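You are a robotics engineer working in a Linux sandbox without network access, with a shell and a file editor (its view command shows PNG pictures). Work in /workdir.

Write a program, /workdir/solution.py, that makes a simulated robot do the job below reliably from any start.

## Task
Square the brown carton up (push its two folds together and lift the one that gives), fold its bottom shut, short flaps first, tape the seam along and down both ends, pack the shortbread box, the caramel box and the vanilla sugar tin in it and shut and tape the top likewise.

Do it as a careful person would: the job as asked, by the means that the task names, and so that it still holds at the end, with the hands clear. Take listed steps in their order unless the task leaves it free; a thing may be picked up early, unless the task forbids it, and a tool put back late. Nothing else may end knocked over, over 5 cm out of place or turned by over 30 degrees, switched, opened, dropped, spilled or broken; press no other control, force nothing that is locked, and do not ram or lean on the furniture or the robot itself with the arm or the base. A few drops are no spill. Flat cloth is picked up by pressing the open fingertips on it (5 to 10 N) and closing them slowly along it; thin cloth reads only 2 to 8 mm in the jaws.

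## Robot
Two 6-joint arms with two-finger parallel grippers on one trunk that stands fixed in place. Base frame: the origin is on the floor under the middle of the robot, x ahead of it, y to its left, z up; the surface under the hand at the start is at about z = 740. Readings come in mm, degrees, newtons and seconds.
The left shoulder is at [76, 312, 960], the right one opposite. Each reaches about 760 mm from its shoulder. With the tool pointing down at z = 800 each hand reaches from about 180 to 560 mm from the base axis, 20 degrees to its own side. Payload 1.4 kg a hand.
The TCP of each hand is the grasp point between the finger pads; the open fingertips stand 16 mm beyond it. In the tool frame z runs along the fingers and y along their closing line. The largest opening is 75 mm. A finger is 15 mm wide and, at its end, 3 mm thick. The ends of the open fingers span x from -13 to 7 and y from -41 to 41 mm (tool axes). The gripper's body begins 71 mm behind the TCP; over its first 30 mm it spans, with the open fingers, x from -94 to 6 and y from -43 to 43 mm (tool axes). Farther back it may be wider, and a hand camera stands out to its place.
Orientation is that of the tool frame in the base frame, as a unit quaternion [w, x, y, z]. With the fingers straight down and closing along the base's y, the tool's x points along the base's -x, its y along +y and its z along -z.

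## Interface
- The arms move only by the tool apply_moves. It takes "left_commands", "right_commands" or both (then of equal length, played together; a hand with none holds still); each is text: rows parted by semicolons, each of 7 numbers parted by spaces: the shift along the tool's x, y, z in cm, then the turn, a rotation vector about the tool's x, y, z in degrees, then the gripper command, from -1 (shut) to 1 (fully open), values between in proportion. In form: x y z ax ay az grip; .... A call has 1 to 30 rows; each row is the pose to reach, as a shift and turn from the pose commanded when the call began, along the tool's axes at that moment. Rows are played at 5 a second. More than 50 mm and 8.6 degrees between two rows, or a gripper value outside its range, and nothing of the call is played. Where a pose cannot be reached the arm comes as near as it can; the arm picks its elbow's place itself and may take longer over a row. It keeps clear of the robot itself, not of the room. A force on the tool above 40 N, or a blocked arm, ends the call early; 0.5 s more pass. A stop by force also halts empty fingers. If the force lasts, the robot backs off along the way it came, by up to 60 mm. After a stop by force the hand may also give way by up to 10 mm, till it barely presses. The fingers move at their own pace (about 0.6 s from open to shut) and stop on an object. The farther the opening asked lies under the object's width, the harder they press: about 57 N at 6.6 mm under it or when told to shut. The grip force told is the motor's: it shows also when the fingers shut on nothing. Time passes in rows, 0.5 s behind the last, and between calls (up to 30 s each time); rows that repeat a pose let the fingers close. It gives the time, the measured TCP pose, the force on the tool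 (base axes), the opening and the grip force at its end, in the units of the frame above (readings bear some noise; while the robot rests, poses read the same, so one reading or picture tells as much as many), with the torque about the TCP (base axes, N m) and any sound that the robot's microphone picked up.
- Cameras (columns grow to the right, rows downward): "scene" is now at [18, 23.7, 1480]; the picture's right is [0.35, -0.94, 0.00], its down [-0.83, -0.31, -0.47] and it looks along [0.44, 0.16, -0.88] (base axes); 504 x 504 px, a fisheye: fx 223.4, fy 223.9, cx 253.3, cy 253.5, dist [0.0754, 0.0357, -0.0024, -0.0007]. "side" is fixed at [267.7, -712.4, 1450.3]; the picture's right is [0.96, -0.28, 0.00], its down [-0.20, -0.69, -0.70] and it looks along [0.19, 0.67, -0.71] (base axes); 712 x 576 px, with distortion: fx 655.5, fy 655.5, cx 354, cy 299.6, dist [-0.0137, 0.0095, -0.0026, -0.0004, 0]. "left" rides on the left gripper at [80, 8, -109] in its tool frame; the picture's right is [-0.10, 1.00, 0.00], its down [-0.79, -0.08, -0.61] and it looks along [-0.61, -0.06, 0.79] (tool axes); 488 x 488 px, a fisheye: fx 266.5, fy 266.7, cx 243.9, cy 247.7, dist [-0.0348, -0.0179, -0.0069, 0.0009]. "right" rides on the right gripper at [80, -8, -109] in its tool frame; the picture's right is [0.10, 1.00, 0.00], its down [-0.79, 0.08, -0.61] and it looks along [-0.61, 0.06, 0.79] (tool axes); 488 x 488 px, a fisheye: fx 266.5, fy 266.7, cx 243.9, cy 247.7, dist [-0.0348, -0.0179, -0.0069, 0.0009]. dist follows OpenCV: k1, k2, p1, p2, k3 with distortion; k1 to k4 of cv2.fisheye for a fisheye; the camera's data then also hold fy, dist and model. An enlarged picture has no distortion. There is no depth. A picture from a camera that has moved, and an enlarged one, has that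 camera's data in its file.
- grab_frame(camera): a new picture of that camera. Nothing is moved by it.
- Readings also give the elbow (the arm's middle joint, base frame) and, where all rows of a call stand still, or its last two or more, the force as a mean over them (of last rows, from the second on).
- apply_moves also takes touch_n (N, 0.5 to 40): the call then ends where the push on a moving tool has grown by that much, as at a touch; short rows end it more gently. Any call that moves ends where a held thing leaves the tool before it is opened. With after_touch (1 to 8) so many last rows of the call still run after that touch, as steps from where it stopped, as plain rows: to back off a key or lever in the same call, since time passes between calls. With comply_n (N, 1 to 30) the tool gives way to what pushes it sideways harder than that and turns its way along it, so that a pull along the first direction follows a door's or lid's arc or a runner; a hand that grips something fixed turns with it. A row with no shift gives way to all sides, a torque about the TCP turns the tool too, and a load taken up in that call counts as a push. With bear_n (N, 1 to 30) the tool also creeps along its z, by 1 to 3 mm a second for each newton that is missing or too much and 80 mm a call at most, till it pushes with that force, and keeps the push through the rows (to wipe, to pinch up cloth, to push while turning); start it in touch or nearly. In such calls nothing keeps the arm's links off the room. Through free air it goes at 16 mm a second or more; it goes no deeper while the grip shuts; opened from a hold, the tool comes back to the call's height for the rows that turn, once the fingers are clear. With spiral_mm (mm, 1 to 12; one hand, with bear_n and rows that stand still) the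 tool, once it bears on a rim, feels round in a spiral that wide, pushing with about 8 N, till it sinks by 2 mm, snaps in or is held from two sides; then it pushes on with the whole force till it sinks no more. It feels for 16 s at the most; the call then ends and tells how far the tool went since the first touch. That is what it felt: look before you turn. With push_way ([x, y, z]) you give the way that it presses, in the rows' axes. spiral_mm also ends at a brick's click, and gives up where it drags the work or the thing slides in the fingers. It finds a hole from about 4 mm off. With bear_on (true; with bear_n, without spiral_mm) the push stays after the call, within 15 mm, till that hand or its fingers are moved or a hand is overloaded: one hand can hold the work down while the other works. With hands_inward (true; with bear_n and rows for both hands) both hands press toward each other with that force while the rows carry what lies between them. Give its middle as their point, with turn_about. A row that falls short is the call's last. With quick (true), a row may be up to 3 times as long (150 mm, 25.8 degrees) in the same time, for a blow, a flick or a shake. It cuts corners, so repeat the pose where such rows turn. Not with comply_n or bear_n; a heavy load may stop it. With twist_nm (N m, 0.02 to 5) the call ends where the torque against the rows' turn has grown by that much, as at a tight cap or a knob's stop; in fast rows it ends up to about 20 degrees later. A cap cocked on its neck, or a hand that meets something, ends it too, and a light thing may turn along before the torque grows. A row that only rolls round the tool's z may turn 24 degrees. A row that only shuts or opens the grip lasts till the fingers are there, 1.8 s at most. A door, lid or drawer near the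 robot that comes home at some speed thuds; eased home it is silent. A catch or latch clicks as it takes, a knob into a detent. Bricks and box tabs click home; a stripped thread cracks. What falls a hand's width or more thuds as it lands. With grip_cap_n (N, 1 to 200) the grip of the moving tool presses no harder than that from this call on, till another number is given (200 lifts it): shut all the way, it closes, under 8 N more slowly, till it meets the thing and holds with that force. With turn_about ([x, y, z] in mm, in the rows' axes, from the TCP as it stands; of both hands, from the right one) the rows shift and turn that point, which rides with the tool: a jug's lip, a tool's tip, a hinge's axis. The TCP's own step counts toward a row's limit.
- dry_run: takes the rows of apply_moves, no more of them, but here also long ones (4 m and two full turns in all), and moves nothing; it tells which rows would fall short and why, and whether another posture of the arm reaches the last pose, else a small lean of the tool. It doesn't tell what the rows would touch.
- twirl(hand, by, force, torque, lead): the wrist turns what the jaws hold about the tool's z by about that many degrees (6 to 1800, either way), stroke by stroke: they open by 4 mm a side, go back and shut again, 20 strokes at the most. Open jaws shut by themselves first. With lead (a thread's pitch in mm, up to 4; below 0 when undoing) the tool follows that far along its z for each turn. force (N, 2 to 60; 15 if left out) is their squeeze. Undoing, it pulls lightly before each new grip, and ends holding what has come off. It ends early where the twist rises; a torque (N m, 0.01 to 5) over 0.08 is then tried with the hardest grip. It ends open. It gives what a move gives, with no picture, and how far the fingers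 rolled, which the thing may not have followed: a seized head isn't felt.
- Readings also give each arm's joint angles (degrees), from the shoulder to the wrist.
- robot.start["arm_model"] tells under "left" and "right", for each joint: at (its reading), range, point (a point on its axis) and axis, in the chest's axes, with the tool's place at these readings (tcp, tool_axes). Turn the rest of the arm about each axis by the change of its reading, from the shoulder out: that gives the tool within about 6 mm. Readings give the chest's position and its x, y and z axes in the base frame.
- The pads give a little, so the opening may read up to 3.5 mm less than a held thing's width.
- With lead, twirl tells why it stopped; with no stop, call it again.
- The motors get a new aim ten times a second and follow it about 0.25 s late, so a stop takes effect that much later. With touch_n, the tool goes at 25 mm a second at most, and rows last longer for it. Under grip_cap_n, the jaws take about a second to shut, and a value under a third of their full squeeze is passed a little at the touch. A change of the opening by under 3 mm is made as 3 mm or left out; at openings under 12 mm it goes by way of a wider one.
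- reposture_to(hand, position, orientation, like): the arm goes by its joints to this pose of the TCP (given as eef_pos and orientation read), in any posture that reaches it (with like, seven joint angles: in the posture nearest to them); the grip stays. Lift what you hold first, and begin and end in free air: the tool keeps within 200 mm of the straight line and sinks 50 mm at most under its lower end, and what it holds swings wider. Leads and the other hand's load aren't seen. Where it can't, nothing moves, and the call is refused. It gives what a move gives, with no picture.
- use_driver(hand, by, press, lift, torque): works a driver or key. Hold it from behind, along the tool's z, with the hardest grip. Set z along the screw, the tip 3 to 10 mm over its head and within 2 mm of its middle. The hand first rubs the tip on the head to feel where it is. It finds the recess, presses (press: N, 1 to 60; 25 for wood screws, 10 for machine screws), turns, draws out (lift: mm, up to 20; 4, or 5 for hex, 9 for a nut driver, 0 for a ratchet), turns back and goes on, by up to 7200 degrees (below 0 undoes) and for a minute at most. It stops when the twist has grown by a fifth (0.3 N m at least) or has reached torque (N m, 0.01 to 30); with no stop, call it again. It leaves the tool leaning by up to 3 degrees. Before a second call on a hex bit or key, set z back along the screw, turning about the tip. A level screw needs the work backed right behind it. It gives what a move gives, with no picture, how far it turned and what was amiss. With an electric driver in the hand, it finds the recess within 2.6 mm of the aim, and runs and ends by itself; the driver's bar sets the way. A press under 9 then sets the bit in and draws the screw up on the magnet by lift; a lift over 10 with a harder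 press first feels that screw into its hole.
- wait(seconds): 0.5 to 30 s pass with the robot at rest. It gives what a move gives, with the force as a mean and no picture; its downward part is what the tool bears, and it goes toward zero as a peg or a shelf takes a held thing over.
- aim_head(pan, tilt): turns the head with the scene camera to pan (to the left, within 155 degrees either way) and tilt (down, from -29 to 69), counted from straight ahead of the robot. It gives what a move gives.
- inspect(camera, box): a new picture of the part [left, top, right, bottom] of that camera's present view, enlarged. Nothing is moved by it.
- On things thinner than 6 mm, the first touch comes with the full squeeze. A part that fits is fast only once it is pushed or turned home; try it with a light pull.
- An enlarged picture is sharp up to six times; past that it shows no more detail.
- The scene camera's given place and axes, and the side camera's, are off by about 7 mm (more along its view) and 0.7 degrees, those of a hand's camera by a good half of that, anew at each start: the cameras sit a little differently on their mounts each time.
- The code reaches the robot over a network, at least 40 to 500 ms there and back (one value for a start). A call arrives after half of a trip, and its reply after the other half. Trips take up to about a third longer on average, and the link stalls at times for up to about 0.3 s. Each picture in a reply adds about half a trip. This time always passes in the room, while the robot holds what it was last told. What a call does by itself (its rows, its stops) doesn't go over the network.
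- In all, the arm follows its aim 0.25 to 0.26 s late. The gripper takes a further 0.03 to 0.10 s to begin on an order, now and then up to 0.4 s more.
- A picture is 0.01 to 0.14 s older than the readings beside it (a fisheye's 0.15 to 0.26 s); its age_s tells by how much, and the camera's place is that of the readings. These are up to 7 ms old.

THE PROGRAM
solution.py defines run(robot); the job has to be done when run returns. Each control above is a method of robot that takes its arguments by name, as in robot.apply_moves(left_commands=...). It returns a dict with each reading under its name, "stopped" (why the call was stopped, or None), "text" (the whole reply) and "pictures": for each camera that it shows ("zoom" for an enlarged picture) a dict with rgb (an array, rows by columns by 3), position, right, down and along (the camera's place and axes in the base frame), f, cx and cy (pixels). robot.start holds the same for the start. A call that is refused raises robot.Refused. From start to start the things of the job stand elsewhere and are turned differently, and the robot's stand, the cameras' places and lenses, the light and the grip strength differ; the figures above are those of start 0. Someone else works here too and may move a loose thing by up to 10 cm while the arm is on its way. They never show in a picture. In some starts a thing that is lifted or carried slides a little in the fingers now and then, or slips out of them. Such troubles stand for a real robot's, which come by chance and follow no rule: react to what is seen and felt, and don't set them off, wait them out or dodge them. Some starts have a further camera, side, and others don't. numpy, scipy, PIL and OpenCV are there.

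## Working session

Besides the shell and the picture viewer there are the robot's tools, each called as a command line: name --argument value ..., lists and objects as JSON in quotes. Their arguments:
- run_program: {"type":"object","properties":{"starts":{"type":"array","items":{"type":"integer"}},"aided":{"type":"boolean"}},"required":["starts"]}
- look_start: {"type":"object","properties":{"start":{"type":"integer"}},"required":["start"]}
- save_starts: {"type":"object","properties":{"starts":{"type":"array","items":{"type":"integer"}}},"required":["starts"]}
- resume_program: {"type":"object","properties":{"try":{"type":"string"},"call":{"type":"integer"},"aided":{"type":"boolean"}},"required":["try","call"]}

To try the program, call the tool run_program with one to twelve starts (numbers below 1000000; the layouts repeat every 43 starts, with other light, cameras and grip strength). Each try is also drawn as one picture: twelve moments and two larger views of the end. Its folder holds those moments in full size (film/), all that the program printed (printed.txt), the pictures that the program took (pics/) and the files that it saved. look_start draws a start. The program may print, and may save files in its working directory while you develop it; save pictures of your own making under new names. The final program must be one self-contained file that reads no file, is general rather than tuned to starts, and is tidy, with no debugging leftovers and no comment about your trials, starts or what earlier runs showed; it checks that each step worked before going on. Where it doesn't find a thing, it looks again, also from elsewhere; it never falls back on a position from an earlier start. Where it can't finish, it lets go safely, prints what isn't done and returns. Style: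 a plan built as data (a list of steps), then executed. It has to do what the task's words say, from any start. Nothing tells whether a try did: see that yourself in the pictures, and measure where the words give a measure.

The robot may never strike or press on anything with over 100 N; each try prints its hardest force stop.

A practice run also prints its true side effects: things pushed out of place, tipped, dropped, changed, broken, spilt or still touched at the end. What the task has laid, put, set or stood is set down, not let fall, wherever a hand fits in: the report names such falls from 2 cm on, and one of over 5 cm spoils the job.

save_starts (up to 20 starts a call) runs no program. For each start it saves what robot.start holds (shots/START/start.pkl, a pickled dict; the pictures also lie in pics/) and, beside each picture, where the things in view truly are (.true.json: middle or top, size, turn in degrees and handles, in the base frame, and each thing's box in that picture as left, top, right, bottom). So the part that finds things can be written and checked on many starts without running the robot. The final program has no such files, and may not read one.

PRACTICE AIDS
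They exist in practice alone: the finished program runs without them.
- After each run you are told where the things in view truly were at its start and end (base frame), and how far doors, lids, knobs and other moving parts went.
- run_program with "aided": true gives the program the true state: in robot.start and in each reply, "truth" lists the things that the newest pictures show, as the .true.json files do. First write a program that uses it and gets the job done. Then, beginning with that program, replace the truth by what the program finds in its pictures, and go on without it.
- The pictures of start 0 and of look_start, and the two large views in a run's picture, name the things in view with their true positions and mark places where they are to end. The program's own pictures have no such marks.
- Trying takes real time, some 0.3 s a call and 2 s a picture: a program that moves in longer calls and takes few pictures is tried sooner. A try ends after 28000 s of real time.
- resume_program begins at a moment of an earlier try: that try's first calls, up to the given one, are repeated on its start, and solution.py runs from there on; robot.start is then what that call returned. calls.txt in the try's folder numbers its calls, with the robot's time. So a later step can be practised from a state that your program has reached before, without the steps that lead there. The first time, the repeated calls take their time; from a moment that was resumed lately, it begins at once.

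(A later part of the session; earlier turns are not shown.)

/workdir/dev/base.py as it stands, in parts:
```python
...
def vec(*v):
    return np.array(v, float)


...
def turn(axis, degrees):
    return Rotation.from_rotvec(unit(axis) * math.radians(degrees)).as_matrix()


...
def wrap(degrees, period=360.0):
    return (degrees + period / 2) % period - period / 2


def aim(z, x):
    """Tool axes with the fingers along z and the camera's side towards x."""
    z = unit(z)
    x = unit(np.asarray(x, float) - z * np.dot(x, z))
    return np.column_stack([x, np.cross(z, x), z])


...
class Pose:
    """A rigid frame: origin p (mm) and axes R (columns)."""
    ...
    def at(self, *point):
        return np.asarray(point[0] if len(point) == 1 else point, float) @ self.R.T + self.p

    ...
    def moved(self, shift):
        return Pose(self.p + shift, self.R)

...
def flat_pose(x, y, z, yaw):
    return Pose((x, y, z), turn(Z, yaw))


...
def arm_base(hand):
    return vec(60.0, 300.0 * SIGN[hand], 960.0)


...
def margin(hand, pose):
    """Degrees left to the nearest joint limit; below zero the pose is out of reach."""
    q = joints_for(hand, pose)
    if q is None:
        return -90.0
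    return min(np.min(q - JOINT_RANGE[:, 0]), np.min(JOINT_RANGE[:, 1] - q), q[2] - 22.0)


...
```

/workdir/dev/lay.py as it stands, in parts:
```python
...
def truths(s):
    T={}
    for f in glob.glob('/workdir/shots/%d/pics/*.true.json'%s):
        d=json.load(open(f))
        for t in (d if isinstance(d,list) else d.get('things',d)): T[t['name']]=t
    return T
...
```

```bash
cd /workdir/dev; cat > t12.py <<'EOF'
from lay import *
import itertools
G=('shortbread box','caramel box','vanilla sugar tin')
for s in range(20):
    T=truths(s); o='%2d'%s
    for n in G:
        if n not in T: o+=' | --'; continue
        t=T[n]; c=vec(*t['centre']); L=t['size'][0]; d=c[:2]-arm_base('left')[:2]
        ok={}
        for rho in (0,10,20,30):
          for tau,sg,off,rs in itertools.product(range(-50,41,10),(0,180),(0,1),(1,-1)):
            F=flat_pose(*c[:2],c[2]+t['size'][2]/2-14,t['yaw']+sg)
            R=F.R@turn(X,rho*rs)@turn(Y,-tau)@aim(-Z,X); P=Pose(F.at(off*(L/2-22),0,0)-R@vec(0,0,16),R)
            if min(margin('left',P),margin('left',P.moved(35*Z)))>4: ok.setdefault((rho,off),set()).add(tau)
          if ok: break
        o+=' | (%3.0f %3.0f) r%3.0f a%3.0f '%(*c[:2],np.linalg.norm(d),wrap(t['yaw']-math.degrees(math.atan2(d[1],d[0])),180))+' '.join('%d/%d:%d..%d'%(*k,min(v),max(v)) for k,v in sorted(ok.items()))
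    print(o)
EOF
python3 t12.py
```

```text
 0 | (607 149) r567 a 73 10/0:-50..40 10/1:-50..40 | (517 203) r467 a 74 0/0:-50..40 0/1:-50..40 | (431 266) r373 a 71 0/0:-50..40 0/1:-50..40
 1 | (562 291) r502 a-89 0/0:-40..30 0/1:-30..40 | (457 287) r397 a-83 0/0:-50..40 0/1:-50..40 | (351 294) r291 a-80 0/0:-50..40 0/1:-50..40
 2 | (535  68) r529 a-69 0/0:-50..40 0/1:-50..40 | (430  73) r434 a-58 0/0:-50..40 0/1:-50..40 | (325  89) r339 a-47 0/0:-50..40 0/1:-50..30
 3 | (398 222) r347 a 81 0/0:-50..40 0/1:-40..40 | (496 185) r451 a 87 0/0:-50..40 0/1:-50..40 | (592 138) r556 a-87 10/0:-40..20 10/1:-30..20
 4 | (607  74) r592 a 84 20/0:-50..30 20/1:-40..30 | (513 122) r487 a 87 0/0:-50..40 0/1:-40..40 | (423 178) r383 a 89 0/0:-50..40 0/1:-40..40
 5 | (461 413) r417 a-11 0/0:-50..10 0/1:-50..10 | (474 309) r414 a  9 0/0:-50..10 0/1:-50..10 | (476 203) r427 a 27 0/0:-50..10 0/1:-50..10
 6 | (395  94) r393 a 29 0/0:-50..10 0/1:-50..20 | (398 199) r353 a 18 0/0:-50..20 0/1:-50..20 | (410 305) r350 a  5 0/0:-50..20 0/1:-50..20
 7 | (418 378) r366 a 32 0/0:-50..20 0/1:-50..30 | (493 304) r433 a 47 0/0:-50..10 0/1:-50..20 | (561 222) r507 a 61 0/0:-50..40 0/1:-50..40
 8 | (455 255) r398 a 52 0/0:-50..40 0/1:-50..30 | (533 184) r487 a 64 0/0:-50..40 0/1:-50..40 | (604 106) r578 a 74 10/0:-50..40 10/1:-50..40
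 9 | (515 267) r456 a-52 0/0:-50..10 0/1:-50..10 | (429 205) r381 a-38 0/0:-50..20 0/1:-50..20 | (337 152) r314 a-19 0/0:-50..30 0/1:-50..30
10 | (442 143) r413 a  5 0/0:-50..10 0/1:-50..10 | (470 244) r414 a -4 0/0:-50..10 0/1:-50..10 | (507 344) r449 a-14 0/0:-50..0 0/1:-50..10
11 | (538 295) r478 a-23 0/0:-50..0 0/1:-50..0 | (497 199) r449 a -7 0/0:-50..0 0/1:-50..10 | (446 105) r432 a 11 0/0:-50..0 0/1:-50..10
12 | (424 234) r370 a-23 0/0:-50..20 0/1:-50..20 | (369 144) r346 a -1 0/0:-50..20 0/1:-50..20 | (306  58) r345 a 21 0/0:-50..20 0/1:-50..20
13 | (628 208) r575 a-55 0/0:-50..-40 0/1:-50..-30 | (535 159) r495 a-42 0/0:-50..-10 0/1:-50..0 | (437 118) r419 a-29 0/0:-50..10 0/1:-50..10
14 | (574 362) r518 a-68 0/0:-50..40 0/1:-50..40 | (483 309) r423 a-58 0/0:-50..40 0/1:-50..40 | (387 264) r329 a-47 0/0:-50..40 0/1:-50..40
15 | (426 155) r394 a-52 0/0:-50..40 0/1:-50..30 | (326 124) r319 a-37 0/0:-50..30 0/1:-50..30 | (222 102) r256 a-15 0/0:-40..40 0/1:-30..40
16 | (710 255) r652 a-50 0/1:-50..-50 | (627 190) r578 a-38 0/0:-50..-30 0/1:-50..-20 | (538 133) r506 a-26 0/0:-50..-10 0/1:-50..-10
17 | (681 125) r645 a-89 30/0:-30..10 30/1:-20..10 | (578 148) r540 a-84 10/0:-50..40 10/1:-50..40 | (478 182) r434 a-80 0/0:-50..40 0/1:-50..40
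18 | (564 123) r534 a 60 0/0:-50..40 0/1:-50..40 | (492 200) r443 a 59 0/0:-50..40 0/1:-50..40 | (428 284) r368 a 52 0/0:-50..40 0/1:-50..40
19 | (483 331) r424 a 40 0/0:-50..10 0/1:-50..20 | (557 257) r499 a 53 0/0:-50..-10 0/1:-50..0 | (626 176) r579 a 64 0/0:-50..40 0/1:-50..40
```

```bash
cd /workdir/dev; ls -la; wc -l *.py; cat base.py
```

```text
total 132
drwxr-xr-x 2 agent agent  4096 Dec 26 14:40 .
drwxr-xr-x 8 agent agent  4096 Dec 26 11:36 ..
-rw-r--r-- 1 agent agent 10396 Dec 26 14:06 base.py
-rw-r--r-- 1 agent agent  1396 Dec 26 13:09 col.py
-rw-r--r-- 1 agent agent  9796 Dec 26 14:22 dbg.py
-rw-r--r-- 1 agent agent   703 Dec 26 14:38 e.py
-rw-r--r-- 1 agent agent  1572 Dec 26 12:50 e2.py
-rw-r--r-- 1 agent agent  1070 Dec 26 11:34 kin.py
-rw-r--r-- 1 agent agent  1314 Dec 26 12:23 lay.py
-rwxr-xr-x 1 agent agent   492 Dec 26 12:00 mk.sh
-rw-r--r-- 1 agent agent  1533 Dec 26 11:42 off.py
-rw-r--r-- 1 agent agent   963 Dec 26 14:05 ov.py
-rwxr-xr-x 1 agent agent   155 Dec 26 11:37 pr.sh
-rw-r--r-- 1 agent agent  6107 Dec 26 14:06 rig.py
-rwxr-xr-x 1 agent agent  1298 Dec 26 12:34 sheet.py
-rw-r--r-- 1 agent agent   531 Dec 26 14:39 t.py
-rw-r--r-- 1 agent agent   838 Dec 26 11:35 t1.py
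-rw-r--r-- 1 agent agent  1472 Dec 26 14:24 t10.py
-rw-r--r-- 1 agent agent  1979 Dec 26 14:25 t11.py
-rw-r--r-- 1 agent agent   932 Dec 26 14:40 t12.py
-rw-r--r-- 1 agent agent   701 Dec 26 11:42 t2.py
-rw-r--r-- 1 agent agent  1110 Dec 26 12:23 t3.py
-rw-r--r-- 1 agent agent   771 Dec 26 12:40 t4.py
-rw-r--r-- 1 agent agent   880 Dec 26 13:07 t5.py
-rw-r--r-- 1 agent agent  1140 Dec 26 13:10 t6.py
-rw-r--r-- 1 agent agent  1038 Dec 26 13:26 t7.py
-rw-r--r-- 1 agent agent  1480 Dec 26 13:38 t8.py
-rw-r--r-- 1 agent agent   472 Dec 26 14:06 t9.py
  281 base.py
   27 col.py
  190 dbg.py
   16 e.py
   22 e2.py
   25 kin.py
   25 lay.py
   25 off.py
   17 ov.py
  134 rig.py
   22 sheet.py
   11 t.py
   22 t1.py
   26 t10.py
   33 t11.py
   17 t12.py
   13 t2.py
   20 t3.py
   15 t4.py
   16 t5.py
   20 t6.py
   21 t7.py
   27 t8.py
    8 t9.py
 1033 total
import math

import cv2
import numpy as np
from scipy import ndimage, optimize
from scipy.spatial.transform import Rotation

X, Y, Z = np.eye(3)
HANDS = ("left", "right")
SIGN = {"left": 1.0, "right": -1.0}


# ---------------------------------------------------------------- geometry

def vec(*v):
    return np.array(v, float)


def unit(v):
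    v = np.asarray(v, float)
    return v / np.linalg.norm(v)


def turn(axis, degrees):
    return Rotation.from_rotvec(unit(axis) * math.radians(degrees)).as_matrix()


def rotvec(matrix):
    return np.degrees(Rotation.from_matrix(matrix).as_rotvec())


def from_rotvec(v):
    return Rotation.from_rotvec(np.radians(v)).as_matrix()


def wrap(degrees, period=360.0):
    return (degrees + period / 2) % period - period / 2


def aim(z, x):
    """Tool axes with the fingers along z and the camera's side towards x."""
    z = unit(z)
    x = unit(np.asarray(x, float) - z * np.dot(x, z))
    return np.column_stack([x, np.cross(z, x), z])


DOWN = aim(-Z, -X)


class Pose:
    """A rigid frame: origin p (mm) and axes R (columns)."""

    def __init__(self, p=(0, 0, 0), R=np.eye(3)):
        self.p, self.R = np.array(p, float), np.array(R, float)

    def __mul__(self, other):
        return Pose(self.p + self.R @ other.p, self.R @ other.R)

    def inv(self):
        return Pose(-self.R.T @ self.p, self.R.T)

    def at(self, *point):
        return np.asarray(point[0] if len(point) == 1 else point, float) @ self.R.T + self.p

    def local(self, point):
        return (np.asarray(point, float) - self.p) @ self.R

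    def moved(self, shift):
        return Pose(self.p + shift, self.R)

    def along(self, *shift):
        return Pose(self.at(*shift), self.R)

    def turned(self, axis, degrees, about=None):
        about = self.p if about is None else np.asarray(about, float)
        R = turn(axis, degrees)
        return Pose(about + R @ (self.p - about), R @ self.R)

    def blend(self, other, t):
        return Pose(self.p + t * (other.p - self.p), from_rotvec(t * rotvec(other.R @ self.R.T)) @ self.R)

    def gap(self, other):
        return np.linalg.norm(other.p - self.p), np.linalg.norm(rotvec(other.R @ self.R.T))

    @property
    def yaw(self):
        return math.degrees(math.atan2(self.R[1, 0], self.R[0, 0]))

    def __repr__(self):
        return "[%.1f %.1f %.1f | x %.2f %.2f %.2f | z %.2f %.2f %.2f]" % (*self.p, *self.R[:, 0], *self.R[:, 2])


def flat_pose(x, y, z, yaw):
    return Pose((x, y, z), turn(Z, yaw))


# ---------------------------------------------------------------- arm model

UPPER_ARM, FOREARM, WRIST, HAND, TCP_OFFSET = 264.0, (245.0, 60.0), 74.0, 166.3, 44.0
TIP = 16.0
STIFFNESS = vec(80, 80, 80, 10, 10, 10)
JOINT_RANGE = np.array([[-148, 173], [-88, 118], [2, 175], [-88, 88], [2, 178], [-118, 118]], float)


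def arm_base(hand):
    return vec(60.0, 300.0 * SIGN[hand], 960.0)


def joints_for(hand, pose):
    """The six joint angles that give a tool pose, or None when it is too far."""
    x, z = pose.R[:, 0], pose.R[:, 2]
    wrist = pose.p - TCP_OFFSET * x - HAND * z - arm_base(hand)
    heading = math.atan2(wrist[1], wrist[0])
    out = vec(math.cos(heading), math.sin(heading), 0)
    side = np.cross(Z, out)
    pitch = math.atan2(-z[2], z @ out)
    r = wrist @ out - WRIST * math.cos(pitch) - 20.0
    h = wrist[2] + WRIST * math.sin(pitch)
    lower = math.hypot(*FOREARM)
    cosine = (r * r + h * h - UPPER_ARM ** 2 - lower ** 2) / (2 * UPPER_ARM * lower)
    if abs(cosine) > 1:
        return None
    bend = math.acos(cosine)
    q2 = math.atan2(r, h) - math.atan2(lower * math.sin(bend), UPPER_ARM + lower * cosine)
    q3 = bend + math.atan2(FOREARM[1], FOREARM[0])
    q4 = pitch - (q2 + q3 - math.pi / 2)
    q5 = math.asin(np.clip(z @ side, -1, 1))
    level_x = -out * math.sin(pitch) - Z * math.cos(pitch)
    q6 = math.atan2(np.cross(level_x, x) @ z, level_x @ x)
    s = SIGN[hand]
    q = np.degrees([-s * heading, q2, q3, q4, math.pi / 2 + s * q5, -s * q6])
    q[3] = wrap(q[3])
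    return q


def arm_frames(hand, q):
    """Shoulder, elbow, the two wrist points and the tool pose at these joint angles."""
    s = SIGN[hand]
    R = turn(Z, -s * q[0])
    shoulder = arm_base(hand) + R @ vec(20, 0, 0)
    R = R @ turn(Y, q[1])
    elbow = shoulder + R @ vec(0, 0, UPPER_ARM)
    R = R @ turn(Y, q[2] - 90)
    wrist = elbow + R @ vec(FOREARM[0], 0, FOREARM[1])
    R = R @ turn(Y, q[3])
    swivel = wrist + R @ vec(WRIST, 0, 0)
    R = R @ turn(Z, s * (q[4] - 90)) @ turn(X, -s * q[5])
    return shoulder, elbow, wrist, swivel, Pose(swivel + R @ vec(HAND, 0, -TCP_OFFSET), R @ aim(X, -Z))


def jacobian(hand, q, point):
    """Speeds (m) of a point on the tool and its turning, per radian of each joint."""
    tool = arm_frames(hand, q)[4]
    local = tool.local(point)
    columns = []
    for nudge in np.eye(6) * 0.01:
        nudged = arm_frames(hand, q + nudge)[4]
        columns.append([*(nudged.at(local) - point) / 1000 / math.radians(0.01), *rotvec(nudged.R @ tool.R.T) / 0.01])
    return np.array(columns).T


def pressing(hand, pose, force, point=None, load=None):
    """The command under which the soft arm rests at a pose while a point of it exerts a force.

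    A load is a carried weight with the point where it acts.
    """
    q = joints_for(hand, pose)
    if q is None:
        return pose
    torque = jacobian(hand, q, pose.at(0, 0, TIP) if point is None else point)[:3].T @ force
    if load is not None:
        torque += jacobian(hand, q, load[1])[2] * load[0]
    return arm_frames(hand, np.clip(q + np.degrees(torque / STIFFNESS), *JOINT_RANGE.T))[4]


def margin(hand, pose):
    """Degrees left to the nearest joint limit; below zero the pose is out of reach."""
    q = joints_for(hand, pose)
    if q is None:
        return -90.0
    return min(np.min(q - JOINT_RANGE[:, 0]), np.min(JOINT_RANGE[:, 1] - q), q[2] - 22.0)


# ---------------------------------------------------------------- room taken by the arms

TABLE = 740.0


def hand_balls(opening):
    """Balls (x, y, z, radius) in the tool frame that cover the gripper and its camera."""
    finger = np.array([(0, 2, 11, 6), (-2, 4, 0, 8), (-8, 7, -14, 13), (-20, 10, -32, 18), (-5, 12, -50, 14),
                       (-40, 12, -48, 18), (-75, 12, -62, 20)]) + vec(0, opening / 2, 0, 0)
    half = np.vstack([finger, [(x, 25, -88, 20) for x in (-12, -44, -76)]])
    return np.vstack([half, half * vec(1, -1, 1, 1),
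                      [(-44, 0, -120, 38), (-44, 0, -166, 40), (15, 0, -125, 16), (45, 0, -128, 16), (80, 0, -120, 27)]])


def arm_balls(hand, q, balls):
    """Centres and radii of the balls that cover the whole arm, for many postures at once."""
    q = np.radians(np.atleast_2d(q))
    s = SIGN[hand]

    def about(axis, angles):
        return Rotation.from_rotvec(angles[:, None] * axis).as_matrix()

    R = about(Z, -s * q[:, 0])
    shoulder = arm_base(hand) + R @ vec(20, 0, 0)
    R = R @ about(Y, q[:, 1])
    elbow = shoulder + R @ vec(0, 0, UPPER_ARM)
    R = R @ about(Y, q[:, 2] - math.pi / 2)
    knuckle, wrist = (elbow + R @ vec(along, 0, FOREARM[1]) for along in (40, FOREARM[0]))
    R = R @ about(Y, q[:, 3])
    swivel, motor = (wrist + R @ vec(WRIST, 0, up) for up in (0, 62))
    R = R @ about(Z, s * (q[:, 4] - math.pi / 2)) @ about(X, -s * q[:, 5])
    on_tool = vec(HAND, 0, -TCP_OFFSET) + balls[:, :3] @ aim(X, -Z).T
    spans = (shoulder, elbow, 4), (knuckle, wrist, 6), (swivel, motor, 2)
    links = [np.linspace(a, b, n, axis=1) for a, b, n in spans]
    centres = np.concatenate([swivel[:, None] + np.einsum("nij,kj->nki", R, on_tool), *links], axis=1)
    return centres, np.r_[balls[:, 3], np.full(12, 44.0)]


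def box_distance(points, frame, half):
    q = np.abs(frame.local(points)) - half
    return np.linalg.norm(np.maximum(q, 0), axis=-1) + np.minimum(q.max(-1), 0)


def clearance(arm, boxes=(), other_arm=None):
    """The least distance from an arm to the table, the trunk, the boxes and the other arm."""
    centres, radii = arm
    near = np.minimum(centres[..., 2] - TABLE, np.linalg.norm(centres[..., :2], axis=-1) - 45.0)
    for frame, half in boxes:
        near = np.minimum(near, box_distance(centres, frame, half))
    if other_arm is not None:
        for centre, radius in zip(other_arm[0][0], other_arm[1]):
            near = np.minimum(near, np.linalg.norm(centres - centre, axis=-1) - radius)
    return (near - radii).min(-1)


# ---------------------------------------------------------------- cameras

class View:
    """A picture with its camera: projects points and casts rays."""

    def __init__(self, data):
        self.rgb = data["rgb"]
        self.pose = Pose(data["position"], np.column_stack([data["right"], data["down"], data["along"]]))
        self.f = vec(data["f"], data.get("fy", data["f"]))
        self.c = vec(data["cx"], data["cy"])
        self.k = np.array(data["dist"], float) if data.get("model") == "fisheye" else None

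    def bent(self, angle):
        a2 = angle * angle
        return angle * (1 + a2 * (self.k[0] + a2 * (self.k[1] + a2 * (self.k[2] + a2 * self.k[3]))))

    def project(self, points):
        q = self.pose.local(points)
        if self.k is None:
            return q[..., :2] / np.maximum(q[..., 2:], 1e-6) * self.f + self.c
        r = np.maximum(np.linalg.norm(q[..., :2], axis=-1, keepdims=True), 1e-9)
        return q[..., :2] / r * self.bent(np.minimum(np.arctan2(r, q[..., 2:]), 1.5)) * self.f + self.c

    def rays(self, pixels):
        d = (np.asarray(pixels, float) - self.c) / self.f
        if self.k is None:
            q = np.concatenate([d, np.ones(d.shape[:-1] + (1,))], -1)
            q /= np.linalg.norm(q, axis=-1, keepdims=True)
        else:
            r = np.maximum(np.linalg.norm(d, axis=-1, keepdims=True), 1e-9)
            table = np.linspace(0, 1.5, 300)
            angle = np.interp(r, self.bent(table), table)
            q = np.concatenate([d / r * np.sin(angle), np.cos(angle)], -1)
        return q @ self.pose.R.T

    def on_level(self, pixels, z):
        d = self.rays(pixels)
        return self.pose.p + d * ((z - self.pose.p[2]) / d[..., 2:])

    def sample(self, points, image=None):
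        uv = self.project(points).astype(np.float32)
        image = self.rgb if image is None else image
        return cv2.remap(image, uv[..., 0], uv[..., 1], cv2.INTER_LINEAR)
```

```bash
cd /workdir/dev; cat rig.py; cat dbg.py; cat mk.sh
```

```text
# ---------------------------------------------------------------- motion

class Trouble(Exception):
    """A step did not work out."""


def other(hand):
    return "left" if hand == "right" else "right"


class Rig:
    """The robot, moved by poses in the base frame."""

    def __init__(self, robot):
        self.robot = robot
        self.now = dict(robot.start)
        self.sent = {h: self.pose(h) for h in HANDS}
        self.jaw = {h: min(1.0, self.opening(h) / 37.5 - 1) for h in HANDS}
        self.carried = {h: np.zeros((0, 4)) for h in HANDS}
        self.boxes = {}
        self.dice = np.random.default_rng(0)

    def call(self, name, **arguments):
        reply = getattr(self.robot, name)(**arguments)
        self.now.update(reply)
        return reply

    def pose(self, hand):
        w, x, y, z = self.now[hand + "_orientation"]
        return Pose(self.now[hand + "_eef_pos"], Rotation.from_quat([x, y, z, w]).as_matrix())

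    def force(self, hand):
        return np.array(self.now[hand + "_contact_force"], float)

    def opening(self, hand):
        return self.now[hand + "_opening"]

    def joints(self, hand):
        return np.delete(np.array(self.now[hand + "_joint angles"], float), 2)

    def look(self, camera, box=None):
        if box is None:
            return View(self.call("grab_frame", camera=camera)["pictures"][camera])
        return View(self.call("inspect", camera=camera, box=[int(round(v)) for v in box])["pictures"]["zoom"])

    def play(self, rows, **options):
        """Plays equally long lists of poses, one for each hand. Tells why it stopped early."""
        count = len(next(iter(rows.values())))
        for first in range(0, count, 30):
            commands = {}
            for hand, poses in rows.items():
                back = self.sent[hand].inv()
                steps = [back * pose for pose in poses[first:first + 30]]
                commands[hand + "_commands"] = "; ".join(
                    "%.3f %.3f %.3f %.3f %.3f %.3f %.3f" % (*(s.p / 10), *rotvec(s.R), self.jaw[hand]) for s in steps)
            reply = self.call("apply_moves", **commands, **options)
            stopped = reply["stopped"] or ("out of reach" if "out of reach" in reply["text"] else None)
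            for hand, poses in rows.items():
                self.sent[hand] = self.pose(hand) if stopped else poses[first:first + 30][-1]
            if stopped:
                return stopped
        return None

    def move(self, step=25.0, swing=6.0, hold=0, left=None, right=None, **options):
        """Straight lines through way points; the hands reach their n-th points together."""
        ways = {h: w if isinstance(w, list) else [w] for h, w in (("left", left), ("right", right)) if w is not None}
        rows = {h: [] for h in ways}
        at = {h: self.sent[h] for h in ways}
        for i in range(max(map(len, ways.values()))):
            goal = {h: w[min(i, len(w) - 1)] for h, w in ways.items()}
            gaps = np.array([at[h].gap(goal[h]) for h in ways])
            n = max(1, math.ceil(np.max(gaps / (step, swing)) - 1e-6))
            for h in ways:
                rows[h] += [at[h].blend(goal[h], (k + 1) / n) for k in range(n)]
            at = goal
        return self.play({h: r + r[-1:] * hold for h, r in rows.items()}, **options)

    def go(self, hand, way, **options):
        return self.move(**{hand: way}, **options)

    def grip(self, width, *hands, rows=3, **options):
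        for hand in hands:
            self.jaw[hand] = float(np.clip(width / 37.5 - 1, -1, 1))
        return self.play({h: [self.sent[h]] * rows for h in hands}, **options)

    def arm(self, hand, q=None):
        balls = np.vstack([hand_balls(self.opening(hand)), self.carried[hand]])
        return arm_balls(hand, self.joints(hand) if q is None else q, balls)

    def room(self, hand, q):
        return clearance(self.arm(hand, q), self.boxes.values(), self.arm(other(hand)))

    def route(self, hand, start, goal, wanted=30.0):
        """Postures from start to goal that keep clear of what is known to stand around."""
        t = np.linspace(0, 1, 25)[:, None]
        ends = np.minimum(self.room(hand, np.array([start, goal])) - 3.0, wanted)
        weights = vec(3, 3, 2.5, 2, 1.5, 1)
        humps = np.hstack([np.sin(math.pi * t), np.sin(2 * math.pi * t) / 2, np.sin(3 * math.pi * t) / 3])
        need = np.minimum(wanted, np.minimum(ends[0] + 200 * t[:, 0], ends[1] + 200 * (1 - t[:, 0])))

        def ways(bends):
            return np.clip(start + (goal - start) * t + humps @ bends, *(JOINT_RANGE + (2, -2)).T)

        best, spread = np.zeros((3, 6)), 0.0
        for attempt in range(14):
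            bends = best + spread * self.dice.normal(size=(60 if spread else 1, 3, 6))
            bends[0] = best
            q = ways(bends)
            lack = np.maximum(need - self.room(hand, q.reshape(-1, 6)).reshape(len(q), -1), 0)
            cost = 10 * lack.sum(1) + np.linalg.norm(np.diff(q, axis=1) * weights, axis=-1).sum(1)
            k = np.argmin(cost)
            best, spread = bends[k], 16.0 * 0.88 ** attempt
            if lack[k].max() < 1.0 and attempt in (0, 5, 9):
                break
        if lack[k].max() > 15.0:
            raise Trouble("no free way for the %s arm" % hand)
        return q[k]

    def travel(self, hand, goal, **options):
        """Takes a hand through free air to a pose."""
        if margin(hand, goal) < 0:
            raise Trouble("out of the %s arm's reach" % hand)
        way = self.route(hand, joints_for(hand, self.sent[hand]), joints_for(hand, goal))
        fine = np.column_stack([np.interp(np.linspace(0, 24, 241), np.arange(25), column) for column in way.T])
        poses = [arm_frames(hand, q)[4] for q in fine]
        rows, last = [], self.sent[hand]
        for pose, following in zip(poses, poses[1:]):
            if np.any(np.array(last.gap(following)) > (36.0, 7.5)):
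                rows.append(pose)
                last = pose
        if self.play({hand: rows + [goal]}, **options):
            raise Trouble("the %s arm was stopped on its way" % hand)


np.set_printoptions(precision=1, suppress=True, linewidth=200)
TRUTH = {}
def truth(rig, fresh=None):
    if fresh:
        rig.look(fresh)
    for t in rig.now.get('truth') or []:
        TRUTH[t['name'].replace('brown carton ', '').replace('brown ','')] = t
    return TRUTH
def fm(v,n=0): return '('+' '.join('%.*f'%(n,x) for x in v)+')'
FRAME=[Pose()]
def show(rig, tag='', hands=HANDS, st=False):
    s = '%-7s' % (tag,)
    F=FRAME[0]
    for h in hands:
        p = rig.pose(h)
        s += ' %s%s d%s F%s' % (h[0].upper(), fm(F.local(p.at(0,0,16))), fm((p.p - rig.sent[h].p)@F.R), fm(rig.force(h)@F.R))
        r=rotvec(p.R @ rig.sent[h].R.T)
        if np.abs(r).max()>1.5: s+=' dr'+fm(r@F.R)
        if 0.3<rig.opening(h)<74: s+=' o%.1f'%rig.opening(h)
    if rig.now.get('stopped'): s += ' STOP:' + str(rig.now['stopped'])[15:75]
    s+=notes(rig)
    print(s, end='' if st else '\n')
    if st: state(rig,'',keys=st)
def zoom(rig, cam, point, size):
    if cam == 'side': v = View(rig.cams[cam])
    elif cam == 'scene':
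        key=tuple(np.round(rig.now['head pan, tilt']))
        if key not in HEADS: HEADS[key]=rig.look(cam)
        v=HEADS[key]
    else: v = rig.look(cam)
    uv = v.project(np.array(point, float))
    r = size / 2 * v.f[0] / np.linalg.norm(np.array(point) - v.pose.p)
    H, W = v.rgb.shape[:2]
    a = W / H
    return rig.look(cam, [max(0, uv[0] - r * a), max(0, uv[1] - r), min(W, uv[0] + r * a), min(H, uv[1] + r)])
def state(rig, tag='', cam=None, keys=True):
    TRUTH.clear()
    T = truth(rig, cam)
    s = ' <%s> ' % tag
    if 'carton' in T: s += 'c%s y%.0f t%s ' % (fm(FRAME[0].local(T['carton']['centre'])), T['carton']['yaw'], T['carton']['tilt'])
    for k in sorted(T, key=lambda k: k.split()[::-1]):
        if 'now' in T[k]:
            n=''.join(w[0] for w in k.split()[:2])
            if (keys is True and (abs(T[k]['now'])>1 and n not in('bw','rw') or n=='lw')) or (keys is not True and n in keys):
                s += '%s=%.0f ' % (n, T[k]['now'])
    print(s)
def carton_truth(T):
    """front wall's middle; x along the tube, y to the left"""
    c = T['carton']
    return flat_pose(c['centre'][0], c['centre'][1], 740, wrap(c['yaw'] + 90, 180))
HEADS={}
def jt(rig,h):
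    q=rig.joints(h); dq=joints_for(h,rig.sent[h])-q
    w=np.r_[rig.force(h),rig.now[h+'_wrist_torque']]
    print('    ',h,'dq',fm(dq,1),'tau',fm(-jacobian(h,q,rig.pose(h).p).T@w,2))
def enc(o):
    if isinstance(o, Pose): return 'Pose(%r,%r)' % (o.p.tolist(), o.R.tolist())
    if isinstance(o, np.ndarray): return 'np.array(%r)' % (o.tolist(),)
    if isinstance(o, dict): return '{' + ','.join('%s:%s' % (enc(k), enc(v)) for k, v in o.items()) + '}'
    if isinstance(o, list): return '[' + ','.join(map(enc, o)) + ']'
    if isinstance(o, tuple): return '(' + ''.join(enc(v) + ',' for v in o) + ')'
    if isinstance(o, (np.floating, np.integer, np.bool_)): return repr(o.item())
    if o is None or isinstance(o, (int, float, str, bool)): return repr(o)
    return 'None'
CALLS=[0]
_call=Rig.call
def _counted(self,name,**a):
    r=_call(self,name,**a); CALLS[0]+=1; return r
Rig.call=_counted
def ck(rig, name, W=None):
    cams={k:{a:(b if a!='rgb' else None) for a,b in v.items()} for k,v in rig.cams.items()}
    with open('ck_%s.txt' % name, 'w') as f:
        f.write(enc(dict(calls=CALLS[0], sent=rig.sent, jaw=rig.jaw, frame=FRAME[0], cams=cams, W=W)))
    print('ck', name, CALLS[0])
def boot(robot):
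    rig = Rig(robot); W = {}
    if 'RESUME' in globals():
        CALLS[0]=RESUME['calls']; rig.sent=RESUME['sent']; rig.jaw=RESUME['jaw']; FRAME[0]=RESUME['frame']; rig.cams=RESUME['cams']; W=RESUME['W'] or {}
        if 'side' in rig.cams: rig.cams['side']['rgb']=np.zeros((576,712,3),np.uint8)
    else:
        rig.cams = robot.start['pictures']
    return rig, W
def gun_truth(rig):
    g=truth(rig)['red tape gun']; c=vec(*g['centre']); h=vec(*g['handles'][0])-c
    return flat_pose(*c, math.degrees(math.atan2(-h[1],-h[0]))-10.4)
def gun_err(rig,G,hand='right'):
    """true centre and handle against those that the hand implies, in the gun's axes"""
    g=truth(rig)['red tape gun']; P=rig.pose(hand)*G.inv()
    return 'gun dc%s dh%s tilt %s'%(fm(P.local(g['centre'])),fm(P.local(g['handles'][0])-vec(-93,-17,0)),g['tilt'])
def ggrip(beta,ag,flip=True,c0=0):
    c,s=math.cos(math.radians(beta)),math.sin(math.radians(beta))
    return Pose((ag,-18,c0),aim((s,0,-c),(c,0,s) if flip else (-c,0,-s)))
def gunat(S,s,z,g):
    c,n=math.cos(math.radians(g)),math.sin(math.radians(g))
    a=-vec(c,0,n); b=vec(-n,0,c); R=np.column_stack([a,b,np.cross(a,b)])
    return S*Pose(vec(s,0,z)-R@vec(143,-52,0),R)
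def gcmd(P,G,force=(0,0,0)):
    return pressing('right',P*G,np.array(force,float),P.at(143,-52,0),(4.3,P.at(35,0,0)))
def gshow(rig,S,G,tag=''):
    P=rig.pose('right')*G.inv(); g=truth(rig).get('red tape gun')
    s='%-6s roller%s g%.0f F%s'%(tag,fm(S.local(P.at(143,-52,0))),math.degrees(math.atan2(-P.R[2,0],-P.R[:,0]@S.R[:,0])),fm(rig.force('right')@S.R))
    if g: s+=' dc%s dh%s t%s'%(fm(P.local(g['centre'])),fm(P.local(g['handles'][0])-vec(-93,-17,0)),g['tilt'])
    if rig.now.get('stopped'): s += ' STOP:' + str(rig.now['stopped'])[15:75]
    print(s+notes(rig),'room %.0f'%clearance(rig.arm('right'),(),rig.arm('left'))[0])
def ktruth(rig):
    T=truth(rig)
    g=lambda n:vec(*T[n]['centre']) if n in T else None
    l,r,b,f=g('left wall'),g('right wall'),g('back wall'),g('carton')
    c=(l+r)/2; x=unit(l-r); y=b-c if b is not None else c-f; y=unit(y-x*(x@y))
    return Pose(c,np.column_stack([x,y,np.cross(x,y)]))
def paddle(hand,F,half,w,cone=35,dz=0,out=0):
    """F: y along the squeeze, x forward"""
    s=SIGN[hand]; u=-s*Y
    wv=vec(math.cos(math.radians(w)),0,-math.sin(math.radians(w)))
    z=math.cos(math.radians(cone))*u+math.sin(math.radians(cone))*wv
    return F*Pose(-u*(half+4+out)-16*z+dz*Z,aim(z,Y))
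def kerr(rig,P,tag=''):
    k=ktruth(rig); print(tag,'c',fm(P.local(k.p)),'r',fm(rotvec(P.R.T@k.R)),end=''); state(rig)
def poke(S,n,half,a,r,R,off=0):
    n=S.R@vec(*n,0); t=np.cross(Z,n)
    c,s=math.cos(math.radians(a)),math.sin(math.radians(a))
    Q=S.p+n*(half-r*s)+Z*r*c+t*off+(n*c+Z*s)*3
    return Pose(Q-R@vec(0,0,16),R)
def struth(rig):
    T=truth(rig); g=lambda n:vec(*T[n]['centre'])
    if 'left wall' in T and 'right wall' in T: c=(g('left wall')+g('right wall'))/2
    elif 'carton' in T and 'back wall' in T: c=(g('carton')+g('back wall'))/2
    else: c=vec(*g('inside')[:2],g('carton')[2])
    return flat_pose(*c[:2],c[2]+50.5,T['carton']['yaw']%180)
def cam(h,S,n,half,a,f,lean=0,side=0,off=0,r=55,s=20):
    """back edge or tip on the flap at angle a"""
    n=S.R@vec(*n,0); t=np.cross(Z,n)
    R=turn(n,side)@turn(t,lean)@aim(-Z,n)
    c,sn=math.cos(math.radians(a)),math.sin(math.radians(a))
    early=a<52
    rr=75 if early else r
    Q=S.p+n*(half-rr*sn)+Z*rr*c+t*off+(n*c+Z*sn)*2
    pt=vec(-7-s*0.79,0,16-s*0.62) if early else vec(np.interp(a,[75,105],[-7,7]),0,16)
    return pressing(h,Pose(Q-R@pt,R),-f*Z,Q)
def arc(h,S,n,half,a,r,R,f=0,off=0,out=0):
    n=S.R@vec(*n,0); t=np.cross(Z,n)
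    c,s=math.cos(math.radians(a)),math.sin(math.radians(a)); nn=n*c+Z*s
    Q=S.p+n*(half-r*s)+Z*r*c+t*off+nn*(2+out)
    l=-nn@R; pt=vec(np.clip(l[0]*20,-7,7),np.clip(l[1]*10,-3,3),16)
    return pressing(h,Pose(Q-R@pt,R),-f*nn,Q)
def back(S,h,a,lean,fw,f=0,s=22,r=58,off=12,up=0):
    n=S.R[:,0]*SIGN[h]; t=np.cross(Z,n)
    R=turn(S.R[:,0],-fw)@turn(t,-lean)@aim(-Z,n)
    c,sn=math.cos(math.radians(a)),math.sin(math.radians(a))
    early=a<52+lean
    rr=75 if early else r
    Q=S.p+n*(110-rr*sn)+Z*(rr*c+up)-S.R[:,1]*off
    return pressing(h,Pose(Q-R@(vec(-7-s*.79,0,16-s*.62) if early else vec(-7,0,16)),R),-f*Z,Q)
def nearflap(S,h,a,lean,f=0,s=22,r=58,off=0,up=0,side=30):
    n=-S.R[:,1]*np.sign(S.R[0,1]); t=np.cross(Z,n)
    R=turn(n,SIGN[h]*side)@turn(t,-lean)@aim(-Z,n)
    c,sn=math.cos(math.radians(a)),math.sin(math.radians(a))
    early=a<52+lean
    rr=75 if early else r
    Q=S.p+n*(77-rr*sn)+Z*(rr*c+up+3)+S.R[:,0]*off
    return pressing(h,Pose(Q-R@(vec(-7-s*.79,0,16-s*.62) if early else vec(-7,0,16)),R),-f*Z,Q)
def farflap(S,h,a,pitch,f=0,s=22,r=58,off=0,up=0,toe=20):
    n=S.R[:,1]*np.sign(S.R[0,1]); t=np.cross(Z,n)
    R=turn(Z,-SIGN[h]*toe)@turn(t,pitch)@aim(n,t*SIGN[h])
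    c,sn=math.cos(math.radians(a)),math.sin(math.radians(a))
    early=a<90-(pitch-28)
    rr=75 if early else r
    Q=S.p+n*(77-rr*sn)+Z*(rr*c+up+3)+S.R[:,0]*off
    low=-np.sign(R[2,1])
    return pressing(h,Pose(Q-R@(vec(0,low*(3+s*.47),16-s*.88) if early else vec(0,3*low,16)),R),-f*Z,Q)
def gun_balls(G):
    b=np.array([(a,-18,0,17) for a in range(-140,-10,25)]+[(43+32*math.cos(t),6+32*math.sin(t),c,24) for t in np.arange(8)*math.pi/4 for c in(-8,8)]+[(a,bb,c,14) for a,bb in((100,-35),(125,-35),(140,-49)) for c in(-16,16)],float)
    return np.c_[G.local(b[:,:3]),b[:,3]]
def holdp(S,s,z,f,pitch=60):
    R=S.R@turn(Y,90-pitch)@aim(-Z,X)
    return pressing('left',Pose(S.at(s,0,z)-R@vec(5,0,16),R),-f*Z)
def regrip(rig,G):
    g=truth(rig)['red tape gun']; P=rig.pose('right')*G.inv()
    c=P.local(g['centre']); h=P.local(g['handles'][0])-c
    R=Rotation.align_vectors([unit(h)],[unit((-93,-17,0))])[0].as_matrix()
    return Pose(c,R).inv()*G

def notes(rig):
    return ''.join(' ['+l[:110]+']' for l in rig.now['text'].split('\n') if any(w in l for w in ('heard','reach','leant','slid','slip','left the')))
def eye(hand,position,target):
    cam=Pose((80,8*SIGN[hand],-109),aim((-.61,-.06*SIGN[hand],.79),(.79,0,.61)))
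    d=unit(np.array(target)-position); R=aim(d,-Z if abs(d[2])<.95 else -X)
    return max((Pose(position,turn(d,a)@R)*cam.inv() for a in range(-120,121,15)),key=lambda p:min(margin(hand,p),25)-0.05*np.linalg.norm(rotvec((p*cam).R@R.T)))
#!/bin/bash
# usage: mk.sh exp.py [run checkpoint] -> builds ../solution.py from the parts
cd /workdir/dev
cat base.py rig.py $(cat parts.txt 2>/dev/null) dbg.py > ../solution.py
if [ -n "$2" ]; then d=$(ls -d /workdir/runs/$(printf %03d $2)_*); f=$(find $d -name ck_$3.txt | head -1); echo "RESUME = $(cat $f)" >> ../solution.py; echo "try $(basename $d) call $(grep -o "^{'calls':[0-9]*" $f | cut -d: -f2)"; fi
cat $1 >> ../solution.py && python3 -m py_compile ../solution.py && echo built
```

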